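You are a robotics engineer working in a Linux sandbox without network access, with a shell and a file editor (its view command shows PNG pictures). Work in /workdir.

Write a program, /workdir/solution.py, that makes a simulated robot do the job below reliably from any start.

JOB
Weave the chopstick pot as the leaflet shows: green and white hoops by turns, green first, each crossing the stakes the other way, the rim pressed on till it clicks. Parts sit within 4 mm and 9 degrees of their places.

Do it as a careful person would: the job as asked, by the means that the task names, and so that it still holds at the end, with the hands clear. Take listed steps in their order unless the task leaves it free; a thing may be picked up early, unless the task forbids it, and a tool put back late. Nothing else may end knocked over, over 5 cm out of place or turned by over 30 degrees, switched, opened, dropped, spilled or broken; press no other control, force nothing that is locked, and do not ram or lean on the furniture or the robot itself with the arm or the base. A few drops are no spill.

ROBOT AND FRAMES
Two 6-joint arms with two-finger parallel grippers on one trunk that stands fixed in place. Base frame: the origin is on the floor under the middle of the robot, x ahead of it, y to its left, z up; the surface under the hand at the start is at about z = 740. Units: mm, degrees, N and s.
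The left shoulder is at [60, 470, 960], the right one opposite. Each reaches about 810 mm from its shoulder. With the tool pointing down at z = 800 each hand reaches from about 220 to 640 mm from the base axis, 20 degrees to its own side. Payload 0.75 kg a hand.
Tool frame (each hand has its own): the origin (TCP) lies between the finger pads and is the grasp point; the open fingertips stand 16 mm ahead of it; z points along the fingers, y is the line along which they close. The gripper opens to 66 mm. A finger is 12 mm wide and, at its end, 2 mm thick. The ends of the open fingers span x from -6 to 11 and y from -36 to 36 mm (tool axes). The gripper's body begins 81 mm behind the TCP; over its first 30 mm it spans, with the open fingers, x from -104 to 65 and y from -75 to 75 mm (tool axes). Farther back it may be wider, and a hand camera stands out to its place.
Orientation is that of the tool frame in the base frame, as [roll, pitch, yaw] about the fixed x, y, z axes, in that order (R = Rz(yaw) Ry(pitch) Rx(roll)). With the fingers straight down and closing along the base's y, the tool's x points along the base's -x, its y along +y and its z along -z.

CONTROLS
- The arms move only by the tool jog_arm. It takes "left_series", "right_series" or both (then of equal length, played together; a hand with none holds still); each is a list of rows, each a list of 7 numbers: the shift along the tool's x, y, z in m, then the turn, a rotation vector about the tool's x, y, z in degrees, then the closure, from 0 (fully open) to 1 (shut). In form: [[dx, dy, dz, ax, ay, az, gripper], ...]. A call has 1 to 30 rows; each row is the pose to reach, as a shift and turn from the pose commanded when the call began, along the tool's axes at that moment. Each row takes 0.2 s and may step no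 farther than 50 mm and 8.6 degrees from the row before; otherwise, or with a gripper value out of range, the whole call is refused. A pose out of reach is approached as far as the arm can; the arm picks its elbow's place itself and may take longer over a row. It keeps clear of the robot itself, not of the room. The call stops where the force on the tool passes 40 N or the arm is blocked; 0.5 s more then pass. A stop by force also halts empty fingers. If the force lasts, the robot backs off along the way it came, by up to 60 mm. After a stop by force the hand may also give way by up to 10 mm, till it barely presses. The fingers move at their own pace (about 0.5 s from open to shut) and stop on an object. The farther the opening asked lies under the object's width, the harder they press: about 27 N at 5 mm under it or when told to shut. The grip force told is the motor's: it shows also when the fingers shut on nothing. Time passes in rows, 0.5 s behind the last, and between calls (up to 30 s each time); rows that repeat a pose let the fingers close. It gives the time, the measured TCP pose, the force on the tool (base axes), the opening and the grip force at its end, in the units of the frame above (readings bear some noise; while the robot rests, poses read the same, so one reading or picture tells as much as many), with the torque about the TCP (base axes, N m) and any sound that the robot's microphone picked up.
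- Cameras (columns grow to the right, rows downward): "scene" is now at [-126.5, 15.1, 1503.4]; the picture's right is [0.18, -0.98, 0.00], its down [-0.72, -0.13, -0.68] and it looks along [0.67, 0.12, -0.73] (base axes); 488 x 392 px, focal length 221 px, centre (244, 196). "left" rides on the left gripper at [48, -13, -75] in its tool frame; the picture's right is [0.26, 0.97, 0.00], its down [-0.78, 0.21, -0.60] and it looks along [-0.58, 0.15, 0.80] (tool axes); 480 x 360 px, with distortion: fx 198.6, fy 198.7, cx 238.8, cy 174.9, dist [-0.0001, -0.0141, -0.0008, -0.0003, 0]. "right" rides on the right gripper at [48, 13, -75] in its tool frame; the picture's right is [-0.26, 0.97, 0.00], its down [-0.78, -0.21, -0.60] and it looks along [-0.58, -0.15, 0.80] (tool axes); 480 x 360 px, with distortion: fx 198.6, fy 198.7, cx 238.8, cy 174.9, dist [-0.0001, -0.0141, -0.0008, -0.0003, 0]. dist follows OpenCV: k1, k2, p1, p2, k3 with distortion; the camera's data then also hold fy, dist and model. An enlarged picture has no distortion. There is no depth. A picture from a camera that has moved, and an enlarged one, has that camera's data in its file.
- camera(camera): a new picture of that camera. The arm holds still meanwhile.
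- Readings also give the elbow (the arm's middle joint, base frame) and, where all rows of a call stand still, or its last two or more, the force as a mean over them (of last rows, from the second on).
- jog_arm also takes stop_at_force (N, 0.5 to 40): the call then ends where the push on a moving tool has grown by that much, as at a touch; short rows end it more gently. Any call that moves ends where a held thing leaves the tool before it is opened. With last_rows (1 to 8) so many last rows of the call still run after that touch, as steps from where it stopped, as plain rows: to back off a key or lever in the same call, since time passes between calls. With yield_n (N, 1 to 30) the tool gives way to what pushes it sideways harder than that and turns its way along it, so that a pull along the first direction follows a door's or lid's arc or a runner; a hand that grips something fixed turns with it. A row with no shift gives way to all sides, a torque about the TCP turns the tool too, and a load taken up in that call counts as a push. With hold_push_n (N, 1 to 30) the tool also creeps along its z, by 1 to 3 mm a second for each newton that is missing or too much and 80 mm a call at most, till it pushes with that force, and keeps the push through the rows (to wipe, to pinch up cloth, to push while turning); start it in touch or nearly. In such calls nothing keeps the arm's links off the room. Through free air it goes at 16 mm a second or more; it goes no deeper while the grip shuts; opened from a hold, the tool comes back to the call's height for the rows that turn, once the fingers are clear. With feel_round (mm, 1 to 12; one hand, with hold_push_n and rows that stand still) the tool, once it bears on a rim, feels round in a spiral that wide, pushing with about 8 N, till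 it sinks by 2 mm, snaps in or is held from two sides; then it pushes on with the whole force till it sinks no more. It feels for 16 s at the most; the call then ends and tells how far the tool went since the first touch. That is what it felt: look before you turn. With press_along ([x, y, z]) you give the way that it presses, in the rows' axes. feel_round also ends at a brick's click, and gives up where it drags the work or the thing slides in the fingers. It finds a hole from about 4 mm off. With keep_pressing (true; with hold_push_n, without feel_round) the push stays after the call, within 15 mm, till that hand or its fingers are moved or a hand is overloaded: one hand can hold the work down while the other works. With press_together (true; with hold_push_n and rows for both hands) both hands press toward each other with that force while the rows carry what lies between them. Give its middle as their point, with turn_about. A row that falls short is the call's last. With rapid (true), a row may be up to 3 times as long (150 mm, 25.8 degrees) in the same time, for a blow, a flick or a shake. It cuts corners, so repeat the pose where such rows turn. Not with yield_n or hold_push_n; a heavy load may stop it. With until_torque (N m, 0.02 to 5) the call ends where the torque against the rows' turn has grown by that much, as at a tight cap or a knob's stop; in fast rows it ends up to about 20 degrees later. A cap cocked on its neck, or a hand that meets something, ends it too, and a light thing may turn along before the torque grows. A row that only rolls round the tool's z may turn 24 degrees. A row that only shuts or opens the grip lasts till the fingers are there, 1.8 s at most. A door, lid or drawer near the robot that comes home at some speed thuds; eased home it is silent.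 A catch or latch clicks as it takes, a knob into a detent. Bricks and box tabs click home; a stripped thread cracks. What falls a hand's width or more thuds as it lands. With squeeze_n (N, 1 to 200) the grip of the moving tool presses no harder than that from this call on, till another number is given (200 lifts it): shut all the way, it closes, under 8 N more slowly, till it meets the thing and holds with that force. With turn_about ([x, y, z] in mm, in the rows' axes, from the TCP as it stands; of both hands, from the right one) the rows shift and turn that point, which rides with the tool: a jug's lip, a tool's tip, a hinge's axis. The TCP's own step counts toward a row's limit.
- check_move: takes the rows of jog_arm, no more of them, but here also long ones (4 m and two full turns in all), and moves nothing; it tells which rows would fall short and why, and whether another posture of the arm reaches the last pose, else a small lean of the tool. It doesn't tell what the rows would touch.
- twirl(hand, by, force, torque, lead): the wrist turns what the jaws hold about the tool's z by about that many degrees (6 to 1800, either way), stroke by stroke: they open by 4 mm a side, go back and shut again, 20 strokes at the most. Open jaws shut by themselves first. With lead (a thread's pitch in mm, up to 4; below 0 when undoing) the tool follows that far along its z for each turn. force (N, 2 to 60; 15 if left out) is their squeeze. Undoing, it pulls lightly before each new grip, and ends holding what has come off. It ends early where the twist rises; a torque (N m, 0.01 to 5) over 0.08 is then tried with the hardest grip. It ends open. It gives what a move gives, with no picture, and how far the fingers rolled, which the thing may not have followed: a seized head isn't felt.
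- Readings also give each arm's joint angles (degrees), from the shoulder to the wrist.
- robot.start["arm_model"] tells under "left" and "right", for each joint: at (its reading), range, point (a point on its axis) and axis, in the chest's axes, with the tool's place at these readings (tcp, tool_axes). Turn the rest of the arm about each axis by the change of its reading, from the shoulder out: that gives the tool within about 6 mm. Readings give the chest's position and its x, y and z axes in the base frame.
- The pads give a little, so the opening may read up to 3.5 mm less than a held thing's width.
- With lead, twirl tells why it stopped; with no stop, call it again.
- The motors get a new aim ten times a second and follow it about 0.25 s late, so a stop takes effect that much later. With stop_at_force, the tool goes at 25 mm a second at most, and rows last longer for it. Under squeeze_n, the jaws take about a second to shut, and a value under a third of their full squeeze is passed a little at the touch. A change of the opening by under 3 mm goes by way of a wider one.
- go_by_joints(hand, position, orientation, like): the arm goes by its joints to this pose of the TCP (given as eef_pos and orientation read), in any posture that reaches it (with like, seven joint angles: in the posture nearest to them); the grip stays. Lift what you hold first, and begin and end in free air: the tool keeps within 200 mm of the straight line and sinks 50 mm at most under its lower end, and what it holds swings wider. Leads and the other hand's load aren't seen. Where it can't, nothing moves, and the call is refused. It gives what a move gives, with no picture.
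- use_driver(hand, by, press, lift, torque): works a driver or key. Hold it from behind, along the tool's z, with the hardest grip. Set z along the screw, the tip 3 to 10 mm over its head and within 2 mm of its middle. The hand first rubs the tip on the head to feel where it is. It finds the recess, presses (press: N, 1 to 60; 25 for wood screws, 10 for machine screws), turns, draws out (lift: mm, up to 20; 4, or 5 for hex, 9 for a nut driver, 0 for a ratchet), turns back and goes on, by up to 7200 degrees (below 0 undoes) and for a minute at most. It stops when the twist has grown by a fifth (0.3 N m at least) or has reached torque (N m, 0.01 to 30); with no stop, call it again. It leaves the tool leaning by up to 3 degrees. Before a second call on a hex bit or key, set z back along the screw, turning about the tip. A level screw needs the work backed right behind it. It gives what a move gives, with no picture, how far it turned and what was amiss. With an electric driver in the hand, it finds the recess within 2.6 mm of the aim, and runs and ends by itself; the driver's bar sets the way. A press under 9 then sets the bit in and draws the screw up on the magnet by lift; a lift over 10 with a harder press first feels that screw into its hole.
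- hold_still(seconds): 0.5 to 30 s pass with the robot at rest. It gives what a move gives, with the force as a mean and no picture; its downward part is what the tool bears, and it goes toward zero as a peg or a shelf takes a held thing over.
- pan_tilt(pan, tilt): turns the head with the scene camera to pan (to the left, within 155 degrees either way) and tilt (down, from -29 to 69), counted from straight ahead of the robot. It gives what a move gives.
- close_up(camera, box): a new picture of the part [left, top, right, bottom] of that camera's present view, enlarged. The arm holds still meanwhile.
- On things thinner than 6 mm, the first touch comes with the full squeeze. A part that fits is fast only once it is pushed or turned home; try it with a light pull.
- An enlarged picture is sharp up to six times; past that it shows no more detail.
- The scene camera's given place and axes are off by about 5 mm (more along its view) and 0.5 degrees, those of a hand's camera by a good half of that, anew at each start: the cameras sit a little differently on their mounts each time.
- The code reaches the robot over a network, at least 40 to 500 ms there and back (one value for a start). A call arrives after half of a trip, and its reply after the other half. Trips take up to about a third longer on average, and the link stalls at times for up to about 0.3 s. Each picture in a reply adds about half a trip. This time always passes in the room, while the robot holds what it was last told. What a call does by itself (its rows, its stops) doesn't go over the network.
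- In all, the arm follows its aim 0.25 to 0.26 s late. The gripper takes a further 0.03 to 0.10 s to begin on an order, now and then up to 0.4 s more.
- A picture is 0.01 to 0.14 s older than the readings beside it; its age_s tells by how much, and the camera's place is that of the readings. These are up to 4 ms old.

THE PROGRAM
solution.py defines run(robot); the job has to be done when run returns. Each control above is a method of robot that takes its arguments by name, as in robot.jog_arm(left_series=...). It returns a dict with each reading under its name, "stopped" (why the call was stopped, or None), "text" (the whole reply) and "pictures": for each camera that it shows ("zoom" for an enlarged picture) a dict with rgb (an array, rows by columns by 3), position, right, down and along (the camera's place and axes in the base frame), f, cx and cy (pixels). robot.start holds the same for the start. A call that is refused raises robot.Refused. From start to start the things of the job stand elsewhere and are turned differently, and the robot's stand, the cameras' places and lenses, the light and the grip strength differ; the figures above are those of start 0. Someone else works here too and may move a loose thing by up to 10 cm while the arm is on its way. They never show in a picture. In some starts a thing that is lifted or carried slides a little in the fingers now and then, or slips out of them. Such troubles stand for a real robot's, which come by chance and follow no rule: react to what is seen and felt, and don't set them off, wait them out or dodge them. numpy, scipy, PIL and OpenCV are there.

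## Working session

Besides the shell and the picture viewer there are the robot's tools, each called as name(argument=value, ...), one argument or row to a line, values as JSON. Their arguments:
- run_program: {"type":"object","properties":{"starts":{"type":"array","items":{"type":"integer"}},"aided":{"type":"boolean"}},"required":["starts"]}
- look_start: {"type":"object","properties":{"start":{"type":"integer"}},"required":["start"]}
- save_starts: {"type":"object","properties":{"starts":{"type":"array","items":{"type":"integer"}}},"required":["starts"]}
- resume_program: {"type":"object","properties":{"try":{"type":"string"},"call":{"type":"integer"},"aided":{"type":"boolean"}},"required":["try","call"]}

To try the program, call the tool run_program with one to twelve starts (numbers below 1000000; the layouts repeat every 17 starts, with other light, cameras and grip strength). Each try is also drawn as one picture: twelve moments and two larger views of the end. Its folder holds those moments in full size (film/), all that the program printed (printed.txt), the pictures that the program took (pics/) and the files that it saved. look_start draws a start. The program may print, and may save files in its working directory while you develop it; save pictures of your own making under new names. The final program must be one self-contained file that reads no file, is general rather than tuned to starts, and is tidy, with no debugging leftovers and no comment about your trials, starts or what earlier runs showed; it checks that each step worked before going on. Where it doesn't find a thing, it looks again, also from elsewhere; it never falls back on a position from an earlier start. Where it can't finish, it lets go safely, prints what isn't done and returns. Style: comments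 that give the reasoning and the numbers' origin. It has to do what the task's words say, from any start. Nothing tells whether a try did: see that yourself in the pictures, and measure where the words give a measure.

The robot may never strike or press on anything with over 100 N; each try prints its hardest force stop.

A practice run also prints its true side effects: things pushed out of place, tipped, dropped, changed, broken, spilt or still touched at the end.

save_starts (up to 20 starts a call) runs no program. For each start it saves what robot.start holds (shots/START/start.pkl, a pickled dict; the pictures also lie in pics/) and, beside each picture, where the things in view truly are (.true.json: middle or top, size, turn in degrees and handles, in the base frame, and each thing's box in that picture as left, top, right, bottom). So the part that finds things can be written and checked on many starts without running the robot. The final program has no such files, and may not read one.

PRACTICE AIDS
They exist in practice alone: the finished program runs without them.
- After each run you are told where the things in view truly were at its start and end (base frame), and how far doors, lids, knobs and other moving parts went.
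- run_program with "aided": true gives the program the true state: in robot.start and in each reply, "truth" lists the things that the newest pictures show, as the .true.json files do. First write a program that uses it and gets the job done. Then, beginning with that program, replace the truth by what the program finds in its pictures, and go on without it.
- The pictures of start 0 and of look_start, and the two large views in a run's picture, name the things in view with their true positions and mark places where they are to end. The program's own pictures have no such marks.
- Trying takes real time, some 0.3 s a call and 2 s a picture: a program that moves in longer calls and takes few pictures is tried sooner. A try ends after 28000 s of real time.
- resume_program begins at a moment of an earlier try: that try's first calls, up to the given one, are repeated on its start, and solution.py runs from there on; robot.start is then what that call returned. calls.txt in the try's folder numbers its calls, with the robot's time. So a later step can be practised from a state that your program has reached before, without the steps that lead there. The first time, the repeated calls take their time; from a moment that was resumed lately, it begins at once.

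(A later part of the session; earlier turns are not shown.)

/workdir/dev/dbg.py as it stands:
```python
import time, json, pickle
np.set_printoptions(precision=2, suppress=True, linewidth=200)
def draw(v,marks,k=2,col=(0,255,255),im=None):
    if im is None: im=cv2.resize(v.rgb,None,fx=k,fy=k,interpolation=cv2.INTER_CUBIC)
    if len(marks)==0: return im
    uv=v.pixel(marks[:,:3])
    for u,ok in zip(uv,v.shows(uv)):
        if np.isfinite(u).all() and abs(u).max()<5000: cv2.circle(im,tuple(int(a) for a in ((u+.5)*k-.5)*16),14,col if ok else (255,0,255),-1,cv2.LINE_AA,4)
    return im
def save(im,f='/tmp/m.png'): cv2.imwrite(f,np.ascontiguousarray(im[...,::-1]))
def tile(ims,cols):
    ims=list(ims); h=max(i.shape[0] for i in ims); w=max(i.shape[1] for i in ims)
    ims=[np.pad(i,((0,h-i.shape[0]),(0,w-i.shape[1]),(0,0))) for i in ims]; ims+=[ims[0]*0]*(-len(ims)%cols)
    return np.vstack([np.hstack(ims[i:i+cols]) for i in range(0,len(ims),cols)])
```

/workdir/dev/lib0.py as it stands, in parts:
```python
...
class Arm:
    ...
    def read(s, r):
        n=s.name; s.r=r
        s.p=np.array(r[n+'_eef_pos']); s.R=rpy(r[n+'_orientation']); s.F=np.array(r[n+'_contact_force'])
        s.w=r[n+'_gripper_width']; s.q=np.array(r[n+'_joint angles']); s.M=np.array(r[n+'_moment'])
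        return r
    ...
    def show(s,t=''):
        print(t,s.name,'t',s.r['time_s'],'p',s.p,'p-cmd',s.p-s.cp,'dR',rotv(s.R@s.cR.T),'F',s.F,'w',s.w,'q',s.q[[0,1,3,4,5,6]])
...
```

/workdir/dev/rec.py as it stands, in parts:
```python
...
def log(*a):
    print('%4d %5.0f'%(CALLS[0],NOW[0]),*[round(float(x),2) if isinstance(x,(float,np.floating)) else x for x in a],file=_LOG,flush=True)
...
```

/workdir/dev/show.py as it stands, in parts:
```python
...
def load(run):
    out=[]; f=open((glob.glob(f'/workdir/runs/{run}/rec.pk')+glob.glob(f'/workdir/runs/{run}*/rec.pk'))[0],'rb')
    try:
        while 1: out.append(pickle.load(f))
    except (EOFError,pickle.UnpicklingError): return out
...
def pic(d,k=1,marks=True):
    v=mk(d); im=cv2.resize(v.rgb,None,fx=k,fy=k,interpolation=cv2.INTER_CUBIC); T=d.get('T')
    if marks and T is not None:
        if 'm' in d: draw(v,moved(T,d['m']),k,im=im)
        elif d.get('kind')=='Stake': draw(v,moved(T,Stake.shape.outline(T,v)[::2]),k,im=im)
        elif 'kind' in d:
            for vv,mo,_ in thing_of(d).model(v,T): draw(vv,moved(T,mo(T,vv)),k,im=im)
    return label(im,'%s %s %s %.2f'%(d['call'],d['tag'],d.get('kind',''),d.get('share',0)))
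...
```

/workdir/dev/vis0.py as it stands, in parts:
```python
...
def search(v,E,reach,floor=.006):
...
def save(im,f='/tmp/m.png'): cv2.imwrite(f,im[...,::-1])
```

run_program(
  starts=[103,105,111,113,116,125,132],
)

```text
start 103: the program ran to its end; ended at 1248 s after 677 calls; force stops 1, the hardest at 40 N; side effects: none; picture: runs/034_start103/film.png
truly, at the start (base frame, mm): wooden pot foot middle [438.0, 22.0, 753.0], turned 45.0 degrees; bamboo stake middle [294.0, 195.0, 821.0], turned -89.0 degrees; bamboo stake middle [294.0, 171.0, 821.0], turned -89.0 degrees; bamboo stake middle [295.0, 139.0, 821.0], turned -89.0 degrees; bamboo stake middle [295.0, 115.0, 821.0], turned -89.0 degrees; bamboo stake middle [296.0, 83.0, 821.0], turned -89.0 degrees; bamboo stake middle [296.0, 59.0, 821.0], turned -89.0 degrees; bamboo stake middle [296.0, 31.0, 821.0], turned -89.0 degrees; bamboo stake middle [297.0, -1.0, 821.0], turned -89.0 degrees; strap hoop middle [338.0, 317.0, 747.0], turned -114.0 degrees; strap hoop middle [331.0, -155.0, 747.0], turned 81.0 degrees; strap hoop middle [368.0, 491.0, 747.0], turned -136.0 degrees; strap hoop middle [424.0, -289.0, 747.0], turned -63.0 degrees; strap hoop middle [615.0, 86.0, 747.0], turned 129.0 degrees; strap hoop middle [458.0, -152.0, 747.0], turned -7.0 degrees; strap hoop middle [495.0, 397.0, 747.0], turned 2.0 degrees
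truly, at the end (base frame, mm): wooden pot foot middle [399.0, 113.0, 753.0], turned 46.0 degrees; bamboo stake middle [426.0, 87.0, 819.0], turned -44.0 degrees; bamboo stake middle [399.0, 76.0, 819.0], turned -89.0 degrees; bamboo stake middle [436.0, 114.0, 819.0], turned -179.0 degrees; bamboo stake middle [372.0, 86.0, 819.0], turned -134.0 degrees; bamboo stake middle [425.0, 140.0, 819.0], turned -134.0 degrees; bamboo stake middle [361.0, 112.0, 819.0], turned -179.0 degrees; bamboo stake middle [398.0, 151.0, 819.0], turned -89.0 degrees; bamboo stake middle [371.0, 140.0, 819.0], turned 136.0 degrees; strap hoop middle [398.0, 115.0, 833.0], turned -179.0 degrees; strap hoop middle [397.0, 114.0, 788.0], turned -44.0 degrees; strap hoop middle [398.0, 113.0, 773.0], turned -179.0 degrees; strap hoop middle [397.0, 114.0, 848.0], turned -45.0 degrees; strap hoop middle [398.0, 115.0, 863.0], turned 91.0 degrees; strap hoop middle [398.0, 115.0, 818.0], turned 46.0 degrees; strap hoop middle [398.0, 115.0, 803.0], turned 1.0 degrees
Trying again: the white hoop is not where it was.
The pot is woven, and its rim has clicked.
calls 677 time 1248.2

start 105: the program ran to its end; ended at 1067 s after 646 calls; force stops 0; side effects: none; picture: runs/034_start105/film.png
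truly, at the start (base frame, mm): wooden pot foot middle [465.0, 210.0, 753.0], turned 4.0 degrees; bamboo stake middle [331.0, 222.0, 821.0], turned -115.0 degrees; bamboo stake middle [321.0, 200.0, 821.0], turned -115.0 degrees; bamboo stake middle [307.0, 172.0, 821.0], turned -115.0 degrees; bamboo stake middle [297.0, 149.0, 821.0], turned -115.0 degrees; bamboo stake middle [284.0, 121.0, 821.0], turned -115.0 degrees; bamboo stake middle [273.0, 99.0, 821.0], turned -115.0 degrees; bamboo stake middle [262.0, 73.0, 821.0], turned -115.0 degrees; bamboo stake middle [248.0, 45.0, 821.0], turned -115.0 degrees; strap hoop middle [260.0, 345.0, 747.0], turned -77.0 degrees; strap hoop middle [293.0, -44.0, 747.0], turned -84.0 degrees; strap hoop middle [310.0, 471.0, 747.0], turned 74.0 degrees; strap hoop middle [274.0, -171.0, 747.0], turned -36.0 degrees; strap hoop middle [450.0, 367.0, 747.0], turned 12.0 degrees; strap hoop middle [412.0, -49.0, 747.0], turned 170.0 degrees; strap hoop middle [575.0, 571.0, 747.0], turned -77.0 degrees
truly, at the end (base frame, mm): wooden pot foot middle [463.0, 213.0, 753.0], turned 9.0 degrees; bamboo stake middle [493.0, 191.0, 819.0], turned -36.0 degrees; bamboo stake middle [500.0, 219.0, 819.0], turned -171.0 degrees; bamboo stake middle [469.0, 176.0, 819.0], turned -81.0 degrees; bamboo stake middle [485.0, 244.0, 819.0], turned -126.0 degrees; bamboo stake middle [440.0, 182.0, 819.0], turned -126.0 degrees; bamboo stake middle [457.0, 250.0, 819.0], turned -81.0 degrees; bamboo stake middle [425.0, 207.0, 819.0], turned -171.0 degrees; bamboo stake middle [432.0, 235.0, 819.0], turned 144.0 degrees; strap hoop middle [463.0, 212.0, 773.0], turned -80.0 degrees; strap hoop middle [462.0, 213.0, 788.0], turned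 -37.0 degrees; strap hoop middle [461.0, 213.0, 833.0], turned 9.0 degrees; strap hoop middle [462.0, 213.0, 848.0], turned -126.0 degrees; strap hoop middle [463.0, 215.0, 803.0], turned 8.0 degrees; strap hoop middle [463.0, 214.0, 818.0], turned -125.0 degrees; strap hoop middle [461.0, 213.0, 863.0], turned -81.0 degrees
The pot is woven, and its rim has clicked.
calls 646 time 1066.9

start 111: the program ran to its end; ended at 1509 s after 756 calls; force stops 0; side effects: none; picture: runs/034_start111/film.png
truly, at the start (base frame, mm): wooden pot foot middle [559.0, 46.0, 753.0], turned -73.0 degrees; bamboo stake middle [331.0, 108.0, 821.0], turned -84.0 degrees; bamboo stake middle [334.0, 83.0, 821.0], turned -84.0 degrees; bamboo stake middle [337.0, 52.0, 821.0], turned -84.0 degrees; bamboo stake middle [339.0, 27.0, 821.0], turned -84.0 degrees; bamboo stake middle [342.0, -4.0, 821.0], turned -84.0 degrees; bamboo stake middle [344.0, -28.0, 821.0], turned -84.0 degrees; bamboo stake middle [347.0, -56.0, 821.0], turned -84.0 degrees; bamboo stake middle [350.0, -88.0, 821.0], turned -84.0 degrees; strap hoop middle [332.0, 271.0, 747.0], turned -102.0 degrees; strap hoop middle [366.0, -203.0, 747.0], turned -86.0 degrees; strap hoop middle [405.0, 454.0, 747.0], turned 79.0 degrees; strap hoop middle [357.0, -324.0, 747.0], turned 125.0 degrees; strap hoop middle [500.0, 207.0, 747.0], turned -67.0 degrees; strap hoop middle [487.0, -95.0, 747.0], turned -106.0 degrees; strap hoop middle [605.0, 354.0, 747.0], turned 148.0 degrees
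truly, at the end (base frame, mm): wooden pot foot middle [469.0, 172.0, 753.0], turned -83.0 degrees; bamboo stake middle [498.0, 148.0, 819.0], turned 142.0 degrees; bamboo stake middle [506.0, 177.0, 819.0], turned -173.0 degrees; bamboo stake middle [473.0, 135.0, 819.0], turned -83.0 degrees; bamboo stake middle [446.0, 142.0, 819.0], turned -128.0 degrees; bamboo stake middle [492.0, 202.0, 819.0], turned -127.0 degrees; bamboo stake middle [463.0, 210.0, 819.0], turned -83.0 degrees; bamboo stake middle [431.0, 167.0, 819.0], turned -173.0 degrees; bamboo stake middle [438.0, 195.0, 819.0], turned 142.0 degrees; strap hoop middle [468.0, 174.0, 833.0], turned -82.0 degrees; strap hoop middle [469.0, 173.0, 818.0], turned 138.0 degrees; strap hoop middle [468.0, 174.0, 863.0], turned 11.0 degrees; strap hoop middle [469.0, 174.0, 848.0], turned 142.0 degrees; strap hoop middle [468.0, 173.0, 803.0], turned -83.0 degrees; strap hoop middle [468.0, 172.0, 788.0], turned -128.0 degrees; strap hoop middle [468.0, 172.0, 773.0], turned 97.0 degrees
The pot is woven, and its rim has clicked.
calls 756 time 1508.5

start 113: the program ran to its end; ended at 1463 s after 727 calls; force stops 0; side effects: none; picture: runs/034_start113/film.png
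truly, at the start (base frame, mm): wooden pot foot middle [655.0, 114.0, 753.0], turned -122.0 degrees; bamboo stake middle [346.0, 112.0, 821.0], turned -78.0 degrees; bamboo stake middle [351.0, 88.0, 821.0], turned -78.0 degrees; bamboo stake middle [358.0, 57.0, 821.0], turned -78.0 degrees; bamboo stake middle [364.0, 33.0, 821.0], turned -78.0 degrees; bamboo stake middle [370.0, 2.0, 821.0], turned -78.0 degrees; bamboo stake middle [376.0, -22.0, 821.0], turned -78.0 degrees; bamboo stake middle [382.0, -49.0, 821.0], turned -78.0 degrees; bamboo stake middle [388.0, -80.0, 821.0], turned -78.0 degrees; strap hoop middle [385.0, 220.0, 747.0], turned -82.0 degrees; strap hoop middle [506.0, -66.0, 747.0], turned -88.0 degrees; strap hoop middle [387.0, 368.0, 747.0], turned -73.0 degrees; strap hoop middle [398.0, -299.0, 747.0], turned -38.0 degrees; strap hoop middle [506.0, 199.0, 747.0], turned -90.0 degrees; strap hoop middle [484.0, -177.0, 747.0], turned 7.0 degrees; strap hoop middle [576.0, 336.0, 747.0], turned 69.0 degrees
truly, at the end (base frame, mm): wooden pot foot middle [490.0, 220.0, 753.0], turned -121.0 degrees; bamboo stake middle [523.0, 200.0, 819.0], turned -31.0 degrees; bamboo stake middle [527.0, 229.0, 819.0], turned -166.0 degrees; bamboo stake middle [499.0, 183.0, 819.0], turned -76.0 degrees; bamboo stake middle [510.0, 253.0, 819.0], turned -121.0 degrees; bamboo stake middle [471.0, 188.0, 819.0], turned -121.0 degrees; bamboo stake middle [482.0, 257.0, 819.0], turned -76.0 degrees; bamboo stake middle [454.0, 211.0, 819.0], turned -166.0 degrees; bamboo stake middle [458.0, 240.0, 819.0], turned 148.0 degrees; strap hoop middle [490.0, 220.0, 863.0], turned -75.0 degrees; strap hoop middle [490.0, 220.0, 788.0], turned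 -122.0 degrees; strap hoop middle [491.0, 220.0, 773.0], turned -76.0 degrees; strap hoop middle [489.0, 219.0, 848.0], turned -31.0 degrees; strap hoop middle [490.0, 219.0, 833.0], turned 13.0 degrees; strap hoop middle [490.0, 219.0, 818.0], turned -32.0 degrees; strap hoop middle [489.0, 221.0, 803.0], turned 13.0 degrees
Trying again: the white hoop is not seen in the fingers.
The pot is woven, and its rim has clicked.
calls 727 time 1462.4

start 116: the program ran to its end; ended at 1525 s after 844 calls; force stops 0; side effects: none; picture: runs/034_start116/film.png
truly, at the start (base frame, mm): wooden pot foot middle [454.0, 93.0, 753.0], turned 69.0 degrees; bamboo stake middle [275.0, 176.0, 821.0], turned -90.0 degrees; bamboo stake middle [275.0, 152.0, 821.0], turned -90.0 degrees; bamboo stake middle [275.0, 120.0, 821.0], turned -90.0 degrees; bamboo stake middle [275.0, 96.0, 821.0], turned -90.0 degrees; bamboo stake middle [275.0, 64.0, 821.0], turned -90.0 degrees; bamboo stake middle [275.0, 40.0, 821.0], turned -90.0 degrees; bamboo stake middle [275.0, 12.0, 821.0], turned -90.0 degrees; bamboo stake middle [275.0, -20.0, 821.0], turned -90.0 degrees; strap hoop middle [296.0, 299.0, 747.0], turned -151.0 degrees; strap hoop middle [269.0, -121.0, 747.0], turned 82.0 degrees; strap hoop middle [361.0, 463.0, 747.0], turned -20.0 degrees; strap hoop middle [335.0, -252.0, 747.0], turned -20.0 degrees; strap hoop middle [454.0, 247.0, 747.0], turned -171.0 degrees; strap hoop middle [423.0, -129.0, 747.0], turned 16.0 degrees; strap hoop middle [482.0, 373.0, 747.0], turned 11.0 degrees
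truly, at the end (base frame, mm): wooden pot foot middle [396.0, 123.0, 753.0], turned 69.0 degrees; bamboo stake middle [411.0, 88.0, 819.0], turned -66.0 degrees; bamboo stake middle [431.0, 109.0, 819.0], turned 159.0 degrees; bamboo stake middle [382.0, 87.0, 819.0], turned -111.0 degrees; bamboo stake middle [431.0, 138.0, 819.0], turned -156.0 degrees; bamboo stake middle [361.0, 107.0, 819.0], turned -156.0 degrees; bamboo stake middle [410.0, 158.0, 819.0], turned -111.0 degrees; bamboo stake middle [360.0, 136.0, 819.0], turned 159.0 degrees; bamboo stake middle [380.0, 157.0, 819.0], turned 113.0 degrees; strap hoop middle [396.0, 121.0, 803.0], turned -157.0 degrees; strap hoop middle [396.0, 123.0, 788.0], turned 69.0 degrees; strap hoop middle [397.0, 123.0, 863.0], turned -65.0 degrees; strap hoop middle [395.0, 121.0, 848.0], turned -21.0 degrees; strap hoop middle [395.0, 123.0, 773.0], turned -156.0 degrees; strap hoop middle [395.0, 122.0, 818.0], turned 159.0 degrees; strap hoop middle [395.0, 123.0, 833.0], turned 24.0 degrees
Trying again: the fingers missed the white hoop.
Trying again: the fingers missed the white hoop.
The pot is woven, and its rim has clicked.
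calls 844 time 1525.0

start 125: the program ran to its end; ended at 1724 s after 869 calls; force stops 0; side effects: none; picture: runs/034_start125/film.png
truly, at the start (base frame, mm): wooden pot foot middle [551.0, 144.0, 753.0], turned -178.0 degrees; bamboo stake middle [316.0, 141.0, 821.0], turned -95.0 degrees; bamboo stake middle [313.0, 117.0, 821.0], turned -95.0 degrees; bamboo stake middle [310.0, 86.0, 821.0], turned -95.0 degrees; bamboo stake middle [308.0, 61.0, 821.0], turned -95.0 degrees; bamboo stake middle [305.0, 30.0, 821.0], turned -95.0 degrees; bamboo stake middle [303.0, 5.0, 821.0], turned -95.0 degrees; bamboo stake middle [300.0, -22.0, 821.0], turned -95.0 degrees; bamboo stake middle [297.0, -54.0, 821.0], turned -95.0 degrees; strap hoop middle [303.0, 245.0, 747.0], turned -88.0 degrees; strap hoop middle [278.0, -162.0, 747.0], turned -87.0 degrees; strap hoop middle [290.0, 382.0, 747.0], turned 117.0 degrees; strap hoop middle [268.0, -319.0, 747.0], turned -37.0 degrees; strap hoop middle [420.0, 153.0, 747.0], turned -153.0 degrees; strap hoop middle [409.0, -89.0, 747.0], turned -17.0 degrees; strap hoop middle [462.0, 425.0, 747.0], turned 154.0 degrees
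truly, at the end (base frame, mm): wooden pot foot middle [504.0, 243.0, 753.0], turned 159.0 degrees; bamboo stake middle [539.0, 230.0, 819.0], turned 159.0 degrees; bamboo stake middle [519.0, 209.0, 819.0], turned -66.0 degrees; bamboo stake middle [538.0, 259.0, 819.0], turned -156.0 degrees; bamboo stake middle [490.0, 208.0, 819.0], turned -111.0 degrees; bamboo stake middle [517.0, 279.0, 819.0], turned -111.0 degrees; bamboo stake middle [469.0, 228.0, 819.0], turned -156.0 degrees; bamboo stake middle [488.0, 278.0, 819.0], turned -65.0 degrees; bamboo stake middle [468.0, 257.0, 819.0], turned 159.0 degrees; strap hoop middle [502.0, 245.0, 833.0], turned -66.0 degrees; strap hoop middle [504.0, 243.0, 788.0], turned -111.0 degrees; strap hoop middle [503.0, 245.0, 773.0], turned 112.0 degrees; strap hoop middle [503.0, 244.0, 848.0], turned -21.0 degrees; strap hoop middle [502.0, 244.0, 863.0], turned -158.0 degrees; strap hoop middle [504.0, 243.0, 818.0], turned -21.0 degrees; strap hoop middle [504.0, 244.0, 803.0], turned 115.0 degrees
Trying again: the white hoop is not where it was.
Trying again: the rim has not clicked.
The pot is woven, and its rim has clicked.
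calls 869 time 1723.7

start 132: the program ran to its end; ended at 1691 s after 816 calls; force stops 0; side effects: none; picture: runs/034_start132/film.png
truly, at the start (base frame, mm): wooden pot foot middle [475.0, 9.0, 753.0], turned -152.0 degrees; bamboo stake middle [263.0, 142.0, 821.0], turned -90.0 degrees; bamboo stake middle [263.0, 118.0, 821.0], turned -90.0 degrees; bamboo stake middle [263.0, 86.0, 821.0], turned -90.0 degrees; bamboo stake middle [263.0, 62.0, 821.0], turned -90.0 degrees; bamboo stake middle [263.0, 30.0, 821.0], turned -90.0 degrees; bamboo stake middle [263.0, 6.0, 821.0], turned -90.0 degrees; bamboo stake middle [263.0, -22.0, 821.0], turned -90.0 degrees; bamboo stake middle [263.0, -54.0, 821.0], turned -90.0 degrees; strap hoop middle [279.0, 241.0, 747.0], turned -89.0 degrees; strap hoop middle [302.0, -148.0, 747.0], turned 87.0 degrees; strap hoop middle [304.0, 412.0, 747.0], turned -76.0 degrees; strap hoop middle [303.0, -321.0, 747.0], turned 11.0 degrees; strap hoop middle [481.0, 242.0, 747.0], turned 2.0 degrees; strap hoop middle [439.0, -153.0, 747.0], turned 95.0 degrees; strap hoop middle [446.0, 425.0, 747.0], turned -167.0 degrees
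truly, at the end (base frame, mm): wooden pot foot middle [386.0, 95.0, 753.0], turned -148.0 degrees; bamboo stake middle [406.0, 63.0, 819.0], turned -58.0 degrees; bamboo stake middle [422.0, 87.0, 819.0], turned 167.0 degrees; bamboo stake middle [377.0, 58.0, 819.0], turned -103.0 degrees; bamboo stake middle [417.0, 115.0, 819.0], turned -148.0 degrees; bamboo stake middle [354.0, 75.0, 819.0], turned -148.0 degrees; bamboo stake middle [394.0, 132.0, 819.0], turned -103.0 degrees; bamboo stake middle [348.0, 104.0, 819.0], turned 167.0 degrees; bamboo stake middle [365.0, 128.0, 819.0], turned 122.0 degrees; strap hoop middle [386.0, 96.0, 773.0], turned -57.0 degrees; strap hoop middle [386.0, 97.0, 788.0], turned 168.0 degrees; strap hoop middle [385.0, 96.0, 833.0], turned -59.0 degrees; strap hoop middle [385.0, 97.0, 848.0], turned 77.0 degrees; strap hoop middle [385.0, 95.0, 803.0], turned 32.0 degrees; strap hoop middle [385.0, 97.0, 818.0], turned 73.0 degrees; strap hoop middle [384.0, 95.0, 863.0], turned -146.0 degrees
Trying again: the fingers missed the white hoop.
The pot is woven, and its rim has clicked.
calls 816 time 1690.6
```

```bash
cd /workdir; grep -n -B14 -A8 "!!.*force" runs/034_start103/log.txt | cut -c1-200 | head -50; echo; sed -n '/ weave 8 /,$p' runs/034_start125/log.txt | grep -v " trim \| move \|rise\| rim \[\| press " | cut -c1-130 | head -40
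```

```text
554- 611  1119    down [ 0.01  0.46 -2.93  0.08  0.    0.01] [-0.6  2.4  3.9]
555- 612  1119     see left foot [396.84 120.8  766.21  -0.22  -0.26   4.35] moved [-0.05  0.14  2.21 -0.19 -0.23  0.26] 0.78 [ 0.19  0.47 -0.28  2.22  2.5  -3.27]
556- 613  1119     held white hoop [-0.11  0.01 -0.16  0.08 -0.25 -0.05] 0.7 0.4
557- 613  1119    seen [-0.87  0.52 -5.14  0.24 -0.56 -0.32] -5.51 -4.76
558- 614  1121    deep [ 0.16  0.47 -9.88  0.19 -1.18 -0.29] [-4.4  4.5  1.3]
559- 616  1125 --- step
560- 617  1125     see left foot [396.88 120.46 765.93  -0.14  -0.23   4.19] moved [-0.11  0.35 -0.72  0.18  0.05 -0.08] 0.65 [ 0.2   0.46 -0.34  2.16  2.48 -3.18]
561- 617  1125 --- step
562- 617  1125   options [np.float64(inf), np.float64(274.0), inf, np.float64(154.0)]
563- 617  1125 drag rim right [601.94 -46.21] [540. 100.] lean 45.0
564- 621  1137     see right rim [601.16 -72.11 753.93   0.36  -0.02   0.61] moved [ -0.66 -25.12   1.46   0.53  -0.05   0.46] 0.92 [-0.35 -0.22  1.22 -0.73 -2.5   3.  ]
565- 623  1139     see right rim [601.03 -73.25 753.97   0.09  -0.04   0.53] moved [ 0.03 -1.61 -1.65 -0.38 -0.02  0.02] 0.71 [-0.3  -0.44  1.35 -0.7  -2.54  3.15]
566- 625  1143       trim [0.45 1.1 ] -0.94 [ 0.02  0.25 -0.22  0.4   0.05 -0.38]
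567- 627  1147   touch [ 0.67 -0.01  1.03 -0.08 -0.3  -0.08] [ 7.8  4.5 11.7]
568: 628  1153   !! right stopped in row 25 (right hand): the force on the tool passed its limit at 40 N (the readings are from after the stop); the commanded pose is now the measured one ['stops so f
569- 628  1153   dragged [ 14.7  -12.64   2.9    0.21   0.74   0.76] [ 7.1  7.5 -1.3]
570- 629  1155   !! right None ['stops so far: 1, the hardest at 40 N'] {}
571- 630  1162   !! right None ['stops so far: 1, the hardest at 40 N'] {}
572- 631  1162   !! right None ['stops so far: 1, the hardest at 40 N'] {}
573- 632  1167   !! left None ['stops so far: 1, the hardest at 40 N'] {}
574- 633  1167     see left rim [557.34  53.79 753.73  -1.8   -0.45   0.99] moved [ 12.82 -35.24   4.71  -2.26  -0.89   0.32] 0.95 [ 0.17  0.74 -0.26  2.41  2.37 -3.56]
575- 633  1167 --- step
576- 633  1167   options [np.float64(74.0), np.float64(106.0), np.float64(208.0), np.float64(113.0), inf]

 736  1467 weave 8 rim 390 [-21.8   41.28  62.62  -1.45  75.51  -7.96] side [  3.93 -37.45   5.42]
 738  1472     see left foot [498.75 239.18 766.12   0.18  -0.07  25.59] moved [-3.26  0.68  1.56  0.36 -0.57  0.8 ] 0.67 [-1.33  
 745  1484      poised [ 1.14 -1.64] 17.85
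 751  1496      poised [-0.51 -0.32] 17.03
 751  1496    poised [-0.36 -0.92 17.02 -1.82 -0.23  0.02]
 752  1499    down [-0.23  0.64 -5.66  0.63  0.14  0.01] [-5.   1.4  3.5]
 753  1499    seen [ 0.05  0.67 -5.56  1.08  0.03 -0.1 ] -6.27 -4.84
 753  1499    deep [ 0.05  0.67 -5.56  1.08  0.03 -0.1 ] [-5.   1.4  3.5]
 755  1503 --- step
 821  1629   at [ 0.4   0.06  2.21 -0.04  0.12  0.08]
 824  1633 TROUBLE the rim has not clicked
 824  1633 --- step
 826  1638 --- step
 826  1638 lay down [360.   355.   754.     0.     0.    49.62]
 829  1647   down [-2.25 -0.8  -1.92  0.02 -0.15 -0.07] [-11.2   3.8   9.9]
 832  1651 --- step
 832  1651   options [np.float64(1.0)]
 832  1651 take rim left False lean 0.0 [-26.52  32.18 116.77  -1.75  30.62  15.26]
 839  1666   at [ 0.46 -0.6   0.14 -0.01 -0.31 -0.25]
 842  1670 --- step
 842  1670 weave 8 rim 390 [-30.54  42.27  60.75  -1.95  76.66   3.99] side [ 4.64 36.96  4.52]
 844  1676     see left foot [497.16 242.26 765.94   0.2   -0.38  25.56] moved [ 1.68  1.61 -0.98  0.03 -0.72  0.55] 0.45 [-1.2  -
 850  1685      poised [-0.52  0.41] 17.26
 850  1685    poised [ 0.36 -0.6  17.25 -1.79 -0.03  0.17]
 851  1688    down [ 0.05  0.07 -3.88  0.21  0.09  0.14] [-1.9  0.3  3.6]
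 852  1688    seen [ 0.14  0.24 -3.41  0.03  0.03  0.39] -3.44 -3.38
 852  1688    deep [ 0.14  0.24 -3.41  0.03  0.03  0.39] [-1.9  0.3  3.6]
 854  1693 --- step
 859  1702   !! left None ['heard: snap'] {'heard': 'snap'}
```

```bash
cd /workdir; cat > /tmp/takes.py <<'EOF'
import glob,re,numpy as np,sys
def arr(s): return np.array(s.split(),float)
rows=[]
for f in sorted(glob.glob('runs/03[1-9]*/log.txt')+glob.glob('runs/02[67]*/log.txt')):
    L=open(f).read().split('\n')
    for i,l in enumerate(L):
        m=re.match(r' *(\d+) +\d+ take (\w+) hoop (\w+) (\w+) lean ([\d.]+) \[(.*)\]',l)
        if not m: continue
        ats=[];held=None;tr='';sh=[]
        for l2 in L[i+1:]:
            if '--- step' in l2: break
            if '  at [' in l2: ats.append(arr(re.search(r'\[(.*?)\]',l2).group(1)))
            if ' held ' in l2 and held is None: mm=re.search(r'\[(.*?)\] ([\d.]+)',l2); held=(arr(mm.group(1)),float(mm.group(2)))
            if ' see ' in l2: sh.append(float(re.search(r'(False|\]) ([01]\.\d+) \[',l2.split('moved')[1]).group(2)))
            if 'TROUBLE' in l2: tr=l2.split('TROUBLE')[1]
        if ats and held: rows.append((f.split('/')[1],int(m.group(1)),m.group(2),m.group(3),m.group(4),float(m.group(5)),arr(m.group(6)),ats,held,tr,sh))
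if __name__=='__main__':
    print(len(rows))
    for r in rows:
        if r[9]: print(r[0],r[1],r[2],r[3],r[4],r[5],'q2,q3',r[6][1:3],len(r[7]),r[7][-1][:3],r[8][0][:3],r[8][1],r[10],r[9][:22])
    for lo,hi in ((0,5),(5,12),(12,17),(17,22),(22,30),(30,50)):
        for c in ('green','white'):
            x=[r for r in rows if lo<=r[5]<hi and r[2]==c]; print(lo,hi,c,len(x),sum('missed' in r[9] for r in x), np.mean([r[8][0][2] for r in x if not r[9]] or [0]).round(2), np.mean([r[7][-1][2] for r in x] or [0]).round(2))
EOF
python3 /tmp/takes.py
```

```text
419
026_start27 398 white left False 0.0 q2,q3 [63.28 53.16] 3 [ 0.14 -1.45  2.14] [  1.59  -0.54 -22.03] 0.0 [0.82, 0.83]  the fingers missed th
027_start41 427 white right True 0.0 q2,q3 [54.56 70.63] 3 [1.58 0.34 1.61] [ -3.17  -2.32 -18.72] 0.0 [0.75, 0.78]  the fingers missed th
031_start39 575 white right True 0.0 q2,q3 [65.67 49.31] 3 [ 0.92 -1.49  2.83] [-1.28  1.07 -9.74] 0.0 [0.93, 0.9]  the fingers missed th
031_start52 392 white left False 18.0 q2,q3 [75.34 30.18] 3 [0.18 3.13 2.11] [  3.33   2.2  -15.95] 0.0 [0.85, 0.73]  the fingers missed th
031_start52 489 white left False 15.0 q2,q3 [70.39 39.85] 3 [-0.96 -0.07  1.87] [  4.24   0.34 -19.16] 0.0 [0.81, 0.65]  the fingers missed th
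031_start52 643 green left False 17.96 q2,q3 [73.19 33.87] 3 [1.78 0.01 3.02] [ 0.02 -0.28 -0.17] 0.0 [0.83, 0.79]  the green hoop is not
033_start107 639 white left False 0.0 q2,q3 [56.56 66.49] 3 [0.15 0.27 1.81] [ 3.77  3.94 -3.06] 0.0 [0.86, 0.83]  the fingers missed th
034_start113 394 white left True 30.0 q2,q3 [74.68 35.59] 1 [-0.47 -0.19  0.3 ] [-5.78  1.81 -5.24] 0.36 [0.61, 0.63]  the white hoop is not
034_start116 471 white left False 10.0 q2,q3 [67.93 43.78] 3 [ 3.55 -2.43  4.82] [-3.36 -3.26 -4.42] 0.0 [0.86, 0.8]  the fingers missed th
034_start116 664 white right True 0.0 q2,q3 [64.83 49.64] 3 [0.71 1.13 3.36] [ -1.46   5.7  -11.44] 0.0 [0.8, 0.75]  the fingers missed th
034_start132 378 white left False 15.0 q2,q3 [76.87 27.41] 3 [1.87 0.02 2.11] [ -2.06  -0.84 -17.83] 0.0 [0.82, 0.79]  the fingers missed th
0 5 green 143 0 0.12 0.16
0 5 white 203 5 0.24 0.09
5 12 green 2 0 0.93 0.02
5 12 white 26 1 -0.17 -0.15
12 17 green 5 0 0.13 0.65
12 17 white 25 2 0.18 -0.24
17 22 green 3 0 1.0 1.82
17 22 white 5 1 -2.26 0.41
22 30 green 3 0 0.57 0.13
22 30 white 3 0 1.33 0.05
30 50 green 0 0 0.0 0.0
30 50 white 1 0 0.0 0.3
```

```bash
cd /workdir; cat > /tmp/miss.py <<'EOF'
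import sys
sys.argv=sys.argv[:1]
exec(open('/workdir/dev/show.py').read())
ims=[]
for run,c in (('031_start39',575),('031_start52',489),('033_start107',639),('034_start116',471),('034_start132',378)):
    ds=[d for d in load(run) if 'pose' in d and c<d['call']<c+24 and d['tag'] in('see','held')][:3]
    ims+=[pic(d) for d in ds]
    print(run,[(d['call'],d['tag']) for d in ds])
save(tile(ims,3))
EOF
python3 /tmp/miss.py; python3 - <<'EOF'
exec(open('/tmp/takes.py').read().split("if __name__")[0])
for r in rows:
    if len(r[7])>1 and not r[9]: print(r[0],r[1],r[2],r[3],r[5],r[6][1:3],[float(a[2]) for a in r[7]],r[8][0][:3])
EOF
```

```text
031_start39 [(578, 'see'), (580, 'see'), (593, 'held')]
031_start52 [(494, 'see'), (497, 'see'), (508, 'held')]
033_start107 [(642, 'see'), (644, 'see'), (656, 'held')]
034_start116 [(476, 'see'), (478, 'see'), (491, 'held')]
034_start132 [(380, 'see'), (382, 'see'), (396, 'held')]
026_start27 514 white left 0.0 [70.02 39.49] [2.46, -0.14] [-0.75 -0.68 -2.5 ]
026_start5 504 white left 0.0 [55.94 67.32] [2.02, 0.04] [0.21 0.08 0.1 ]
026_start5 566 white right 0.0 [66.48 47.36] [2.17, 1.05] [-0.39 -0.1   0.14]
026_start7 317 white right 0.0 [66.38 45.51] [2.31, 2.19, 1.39] [-0.57  0.51  1.22]
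026_start7 429 white left 0.0 [64.7  50.21] [1.65, 2.61, 0.96] [-0.95 -0.03  0.11]
026_start7 519 white left 0.0 [66.24 47.15] [1.96, 0.14] [-0.52  0.36  0.8 ]
026_start7 605 white left 0.0 [66.05 47.27] [1.98, 0.58] [-0.44  0.47  0.61]
027_start32 338 white left 15.0 [69.46 41.66] [3.42, -2.89] [7.92 4.79 0.68]
027_start32 444 white left 0.0 [65.48 48.33] [3.11, -1.81] [0.25 1.51 0.17]
027_start33 368 green left 0.0 [62.85 54.01] [1.82, 0.34] [-0.48  0.39  0.07]
027_start34 431 white left 12.78 [71.15 38.07] [2.52, -0.14] [-0.22  0.2  -1.  ]
027_start35 424 white left 0.0 [73.26 32.77] [2.78, 2.44, -2.57] [0.65 1.29 2.28]
027_start35 723 white left 0.0 [72.18 34.67] [2.86, 1.99, 0.54] [ 0.7  -0.03 -0.11]
027_start36 499 white left 10.0 [66.49 47.38] [3.0, -0.6] [-0.05  0.02 -0.02]
027_start38 356 green left 0.0 [ 22.71 135.07] [1.96, -0.48] [ 1.07 -0.82 -0.33]
027_start38 486 white left 8.0 [67.79 44.11] [1.57, 0.88] [-0.85  0.64 -0.78]
027_start38 572 white left 8.0 [68.98 41.71] [2.38, -1.98] [-0.56  0.47 -1.81]
027_start39 635 white right 0.0 [65.9  48.84] [2.03, 0.59] [ 0.05 -0.08  0.2 ]
027_start41 354 white right 0.0 [70.64 38.14] [2.09, 1.97, 3.41] [ 0.25 -0.06  3.18]
027_start41 464 white left 0.0 [64.72 50.14] [3.88, 1.1] [0.36 0.17 1.45]
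027_start41 631 white left 0.0 [61.85 56.12] [2.14, -3.11] [ 3.18 -1.74 -0.27]
027_start42 397 white left 0.0 [52.85 73.91] [2.75, -0.2] [ 0.88  1.65 -0.87]
027_start42 478 white left 0.0 [68.82 41.8 ] [2.41, -2.36] [0.17 0.35 0.2 ]
031_start39 615 white left 0.0 [60.16 58.79] [1.67, 0.56] [ 0.04  0.14 -0.82]
031_start43 44 green left 0.0 [54.86 70.2 ] [1.86, 0.23] [-0.56  0.59 -0.38]
031_start43 507 white right 0.0 [46.07 87.95] [1.8, 1.09] [-1.05  0.13  2.77]
031_start43 684 white left 8.0 [67.24 45.66] [3.31, 3.0, 1.14] [ 0.31  0.43 -0.16]
031_start45 393 white left 26.0 [71.31 40.8 ] [2.36, 0.57] [ 0.57 -0.27  0.61]
031_start46 492 white left 8.0 [64.43 50.78] [1.95, -1.83] [ 2.78 -1.97  1.15]
031_start46 557 white right 0.0 [56.9  65.47] [2.66, -0.11] [-0.97 -0.29 -0.14]
031_start52 590 white left 0.0 [72.31 33.36] [2.65, -0.02] [-1.09  1.33  1.58]
033_start100 400 white left 15.0 [68.54 43.38] [3.15, 1.58, -0.31] [0.57 0.75 0.12]
033_start101 343 green left 0.0 [62.9  53.98] [1.72, 0.12] [-0.   -0.15  0.66]
033_start101 369 white left 0.0 [62.74 54.19] [1.94, 0.04] [-0.61  0.08 -0.2 ]
033_start101 441 white left 0.0 [59.42 60.55] [2.27, -0.93] [-0.    0.01 -1.37]
033_start107 619 white right 0.0 [65.09 50.2 ] [1.74, 0.03] [-0.44  0.32  0.62]
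033_start112 351 white left 15.0 [75.04 30.64] [2.36, 0.9] [ 0.16  0.33 -0.15]
033_start112 419 white left 15.0 [77.58 25.46] [2.22, -2.63] [-3.76  2.66 -0.53]
034_start103 511 green left 17.96 [73.17 34.49] [1.63, 1.69, 1.78] [-0.93  0.72 -1.11]
034_start103 555 white right 0.0 [64.99 47.19] [2.78, 0.32] [-0.4   0.42  0.15]
034_start113 640 white left 0.0 [72.36 34.12] [1.61, 0.02] [ 0.25 -0.33 -1.03]
034_start116 390 white left 8.0 [71.84 35.96] [2.83, -2.23] [ 0.9   0.94 -0.68]
034_start116 449 white right 0.0 [63.78 52.34] [2.02, -0.59] [-0.63 -0.27  3.49]
034_start125 553 white right 0.0 [ 25.5  130.58] [1.51, -0.3] [0.21 0.41 4.38]
034_start125 663 white left 0.0 [56.41 66.86] [2.16, 1.45] [-0.41  0.5  -0.39]
```

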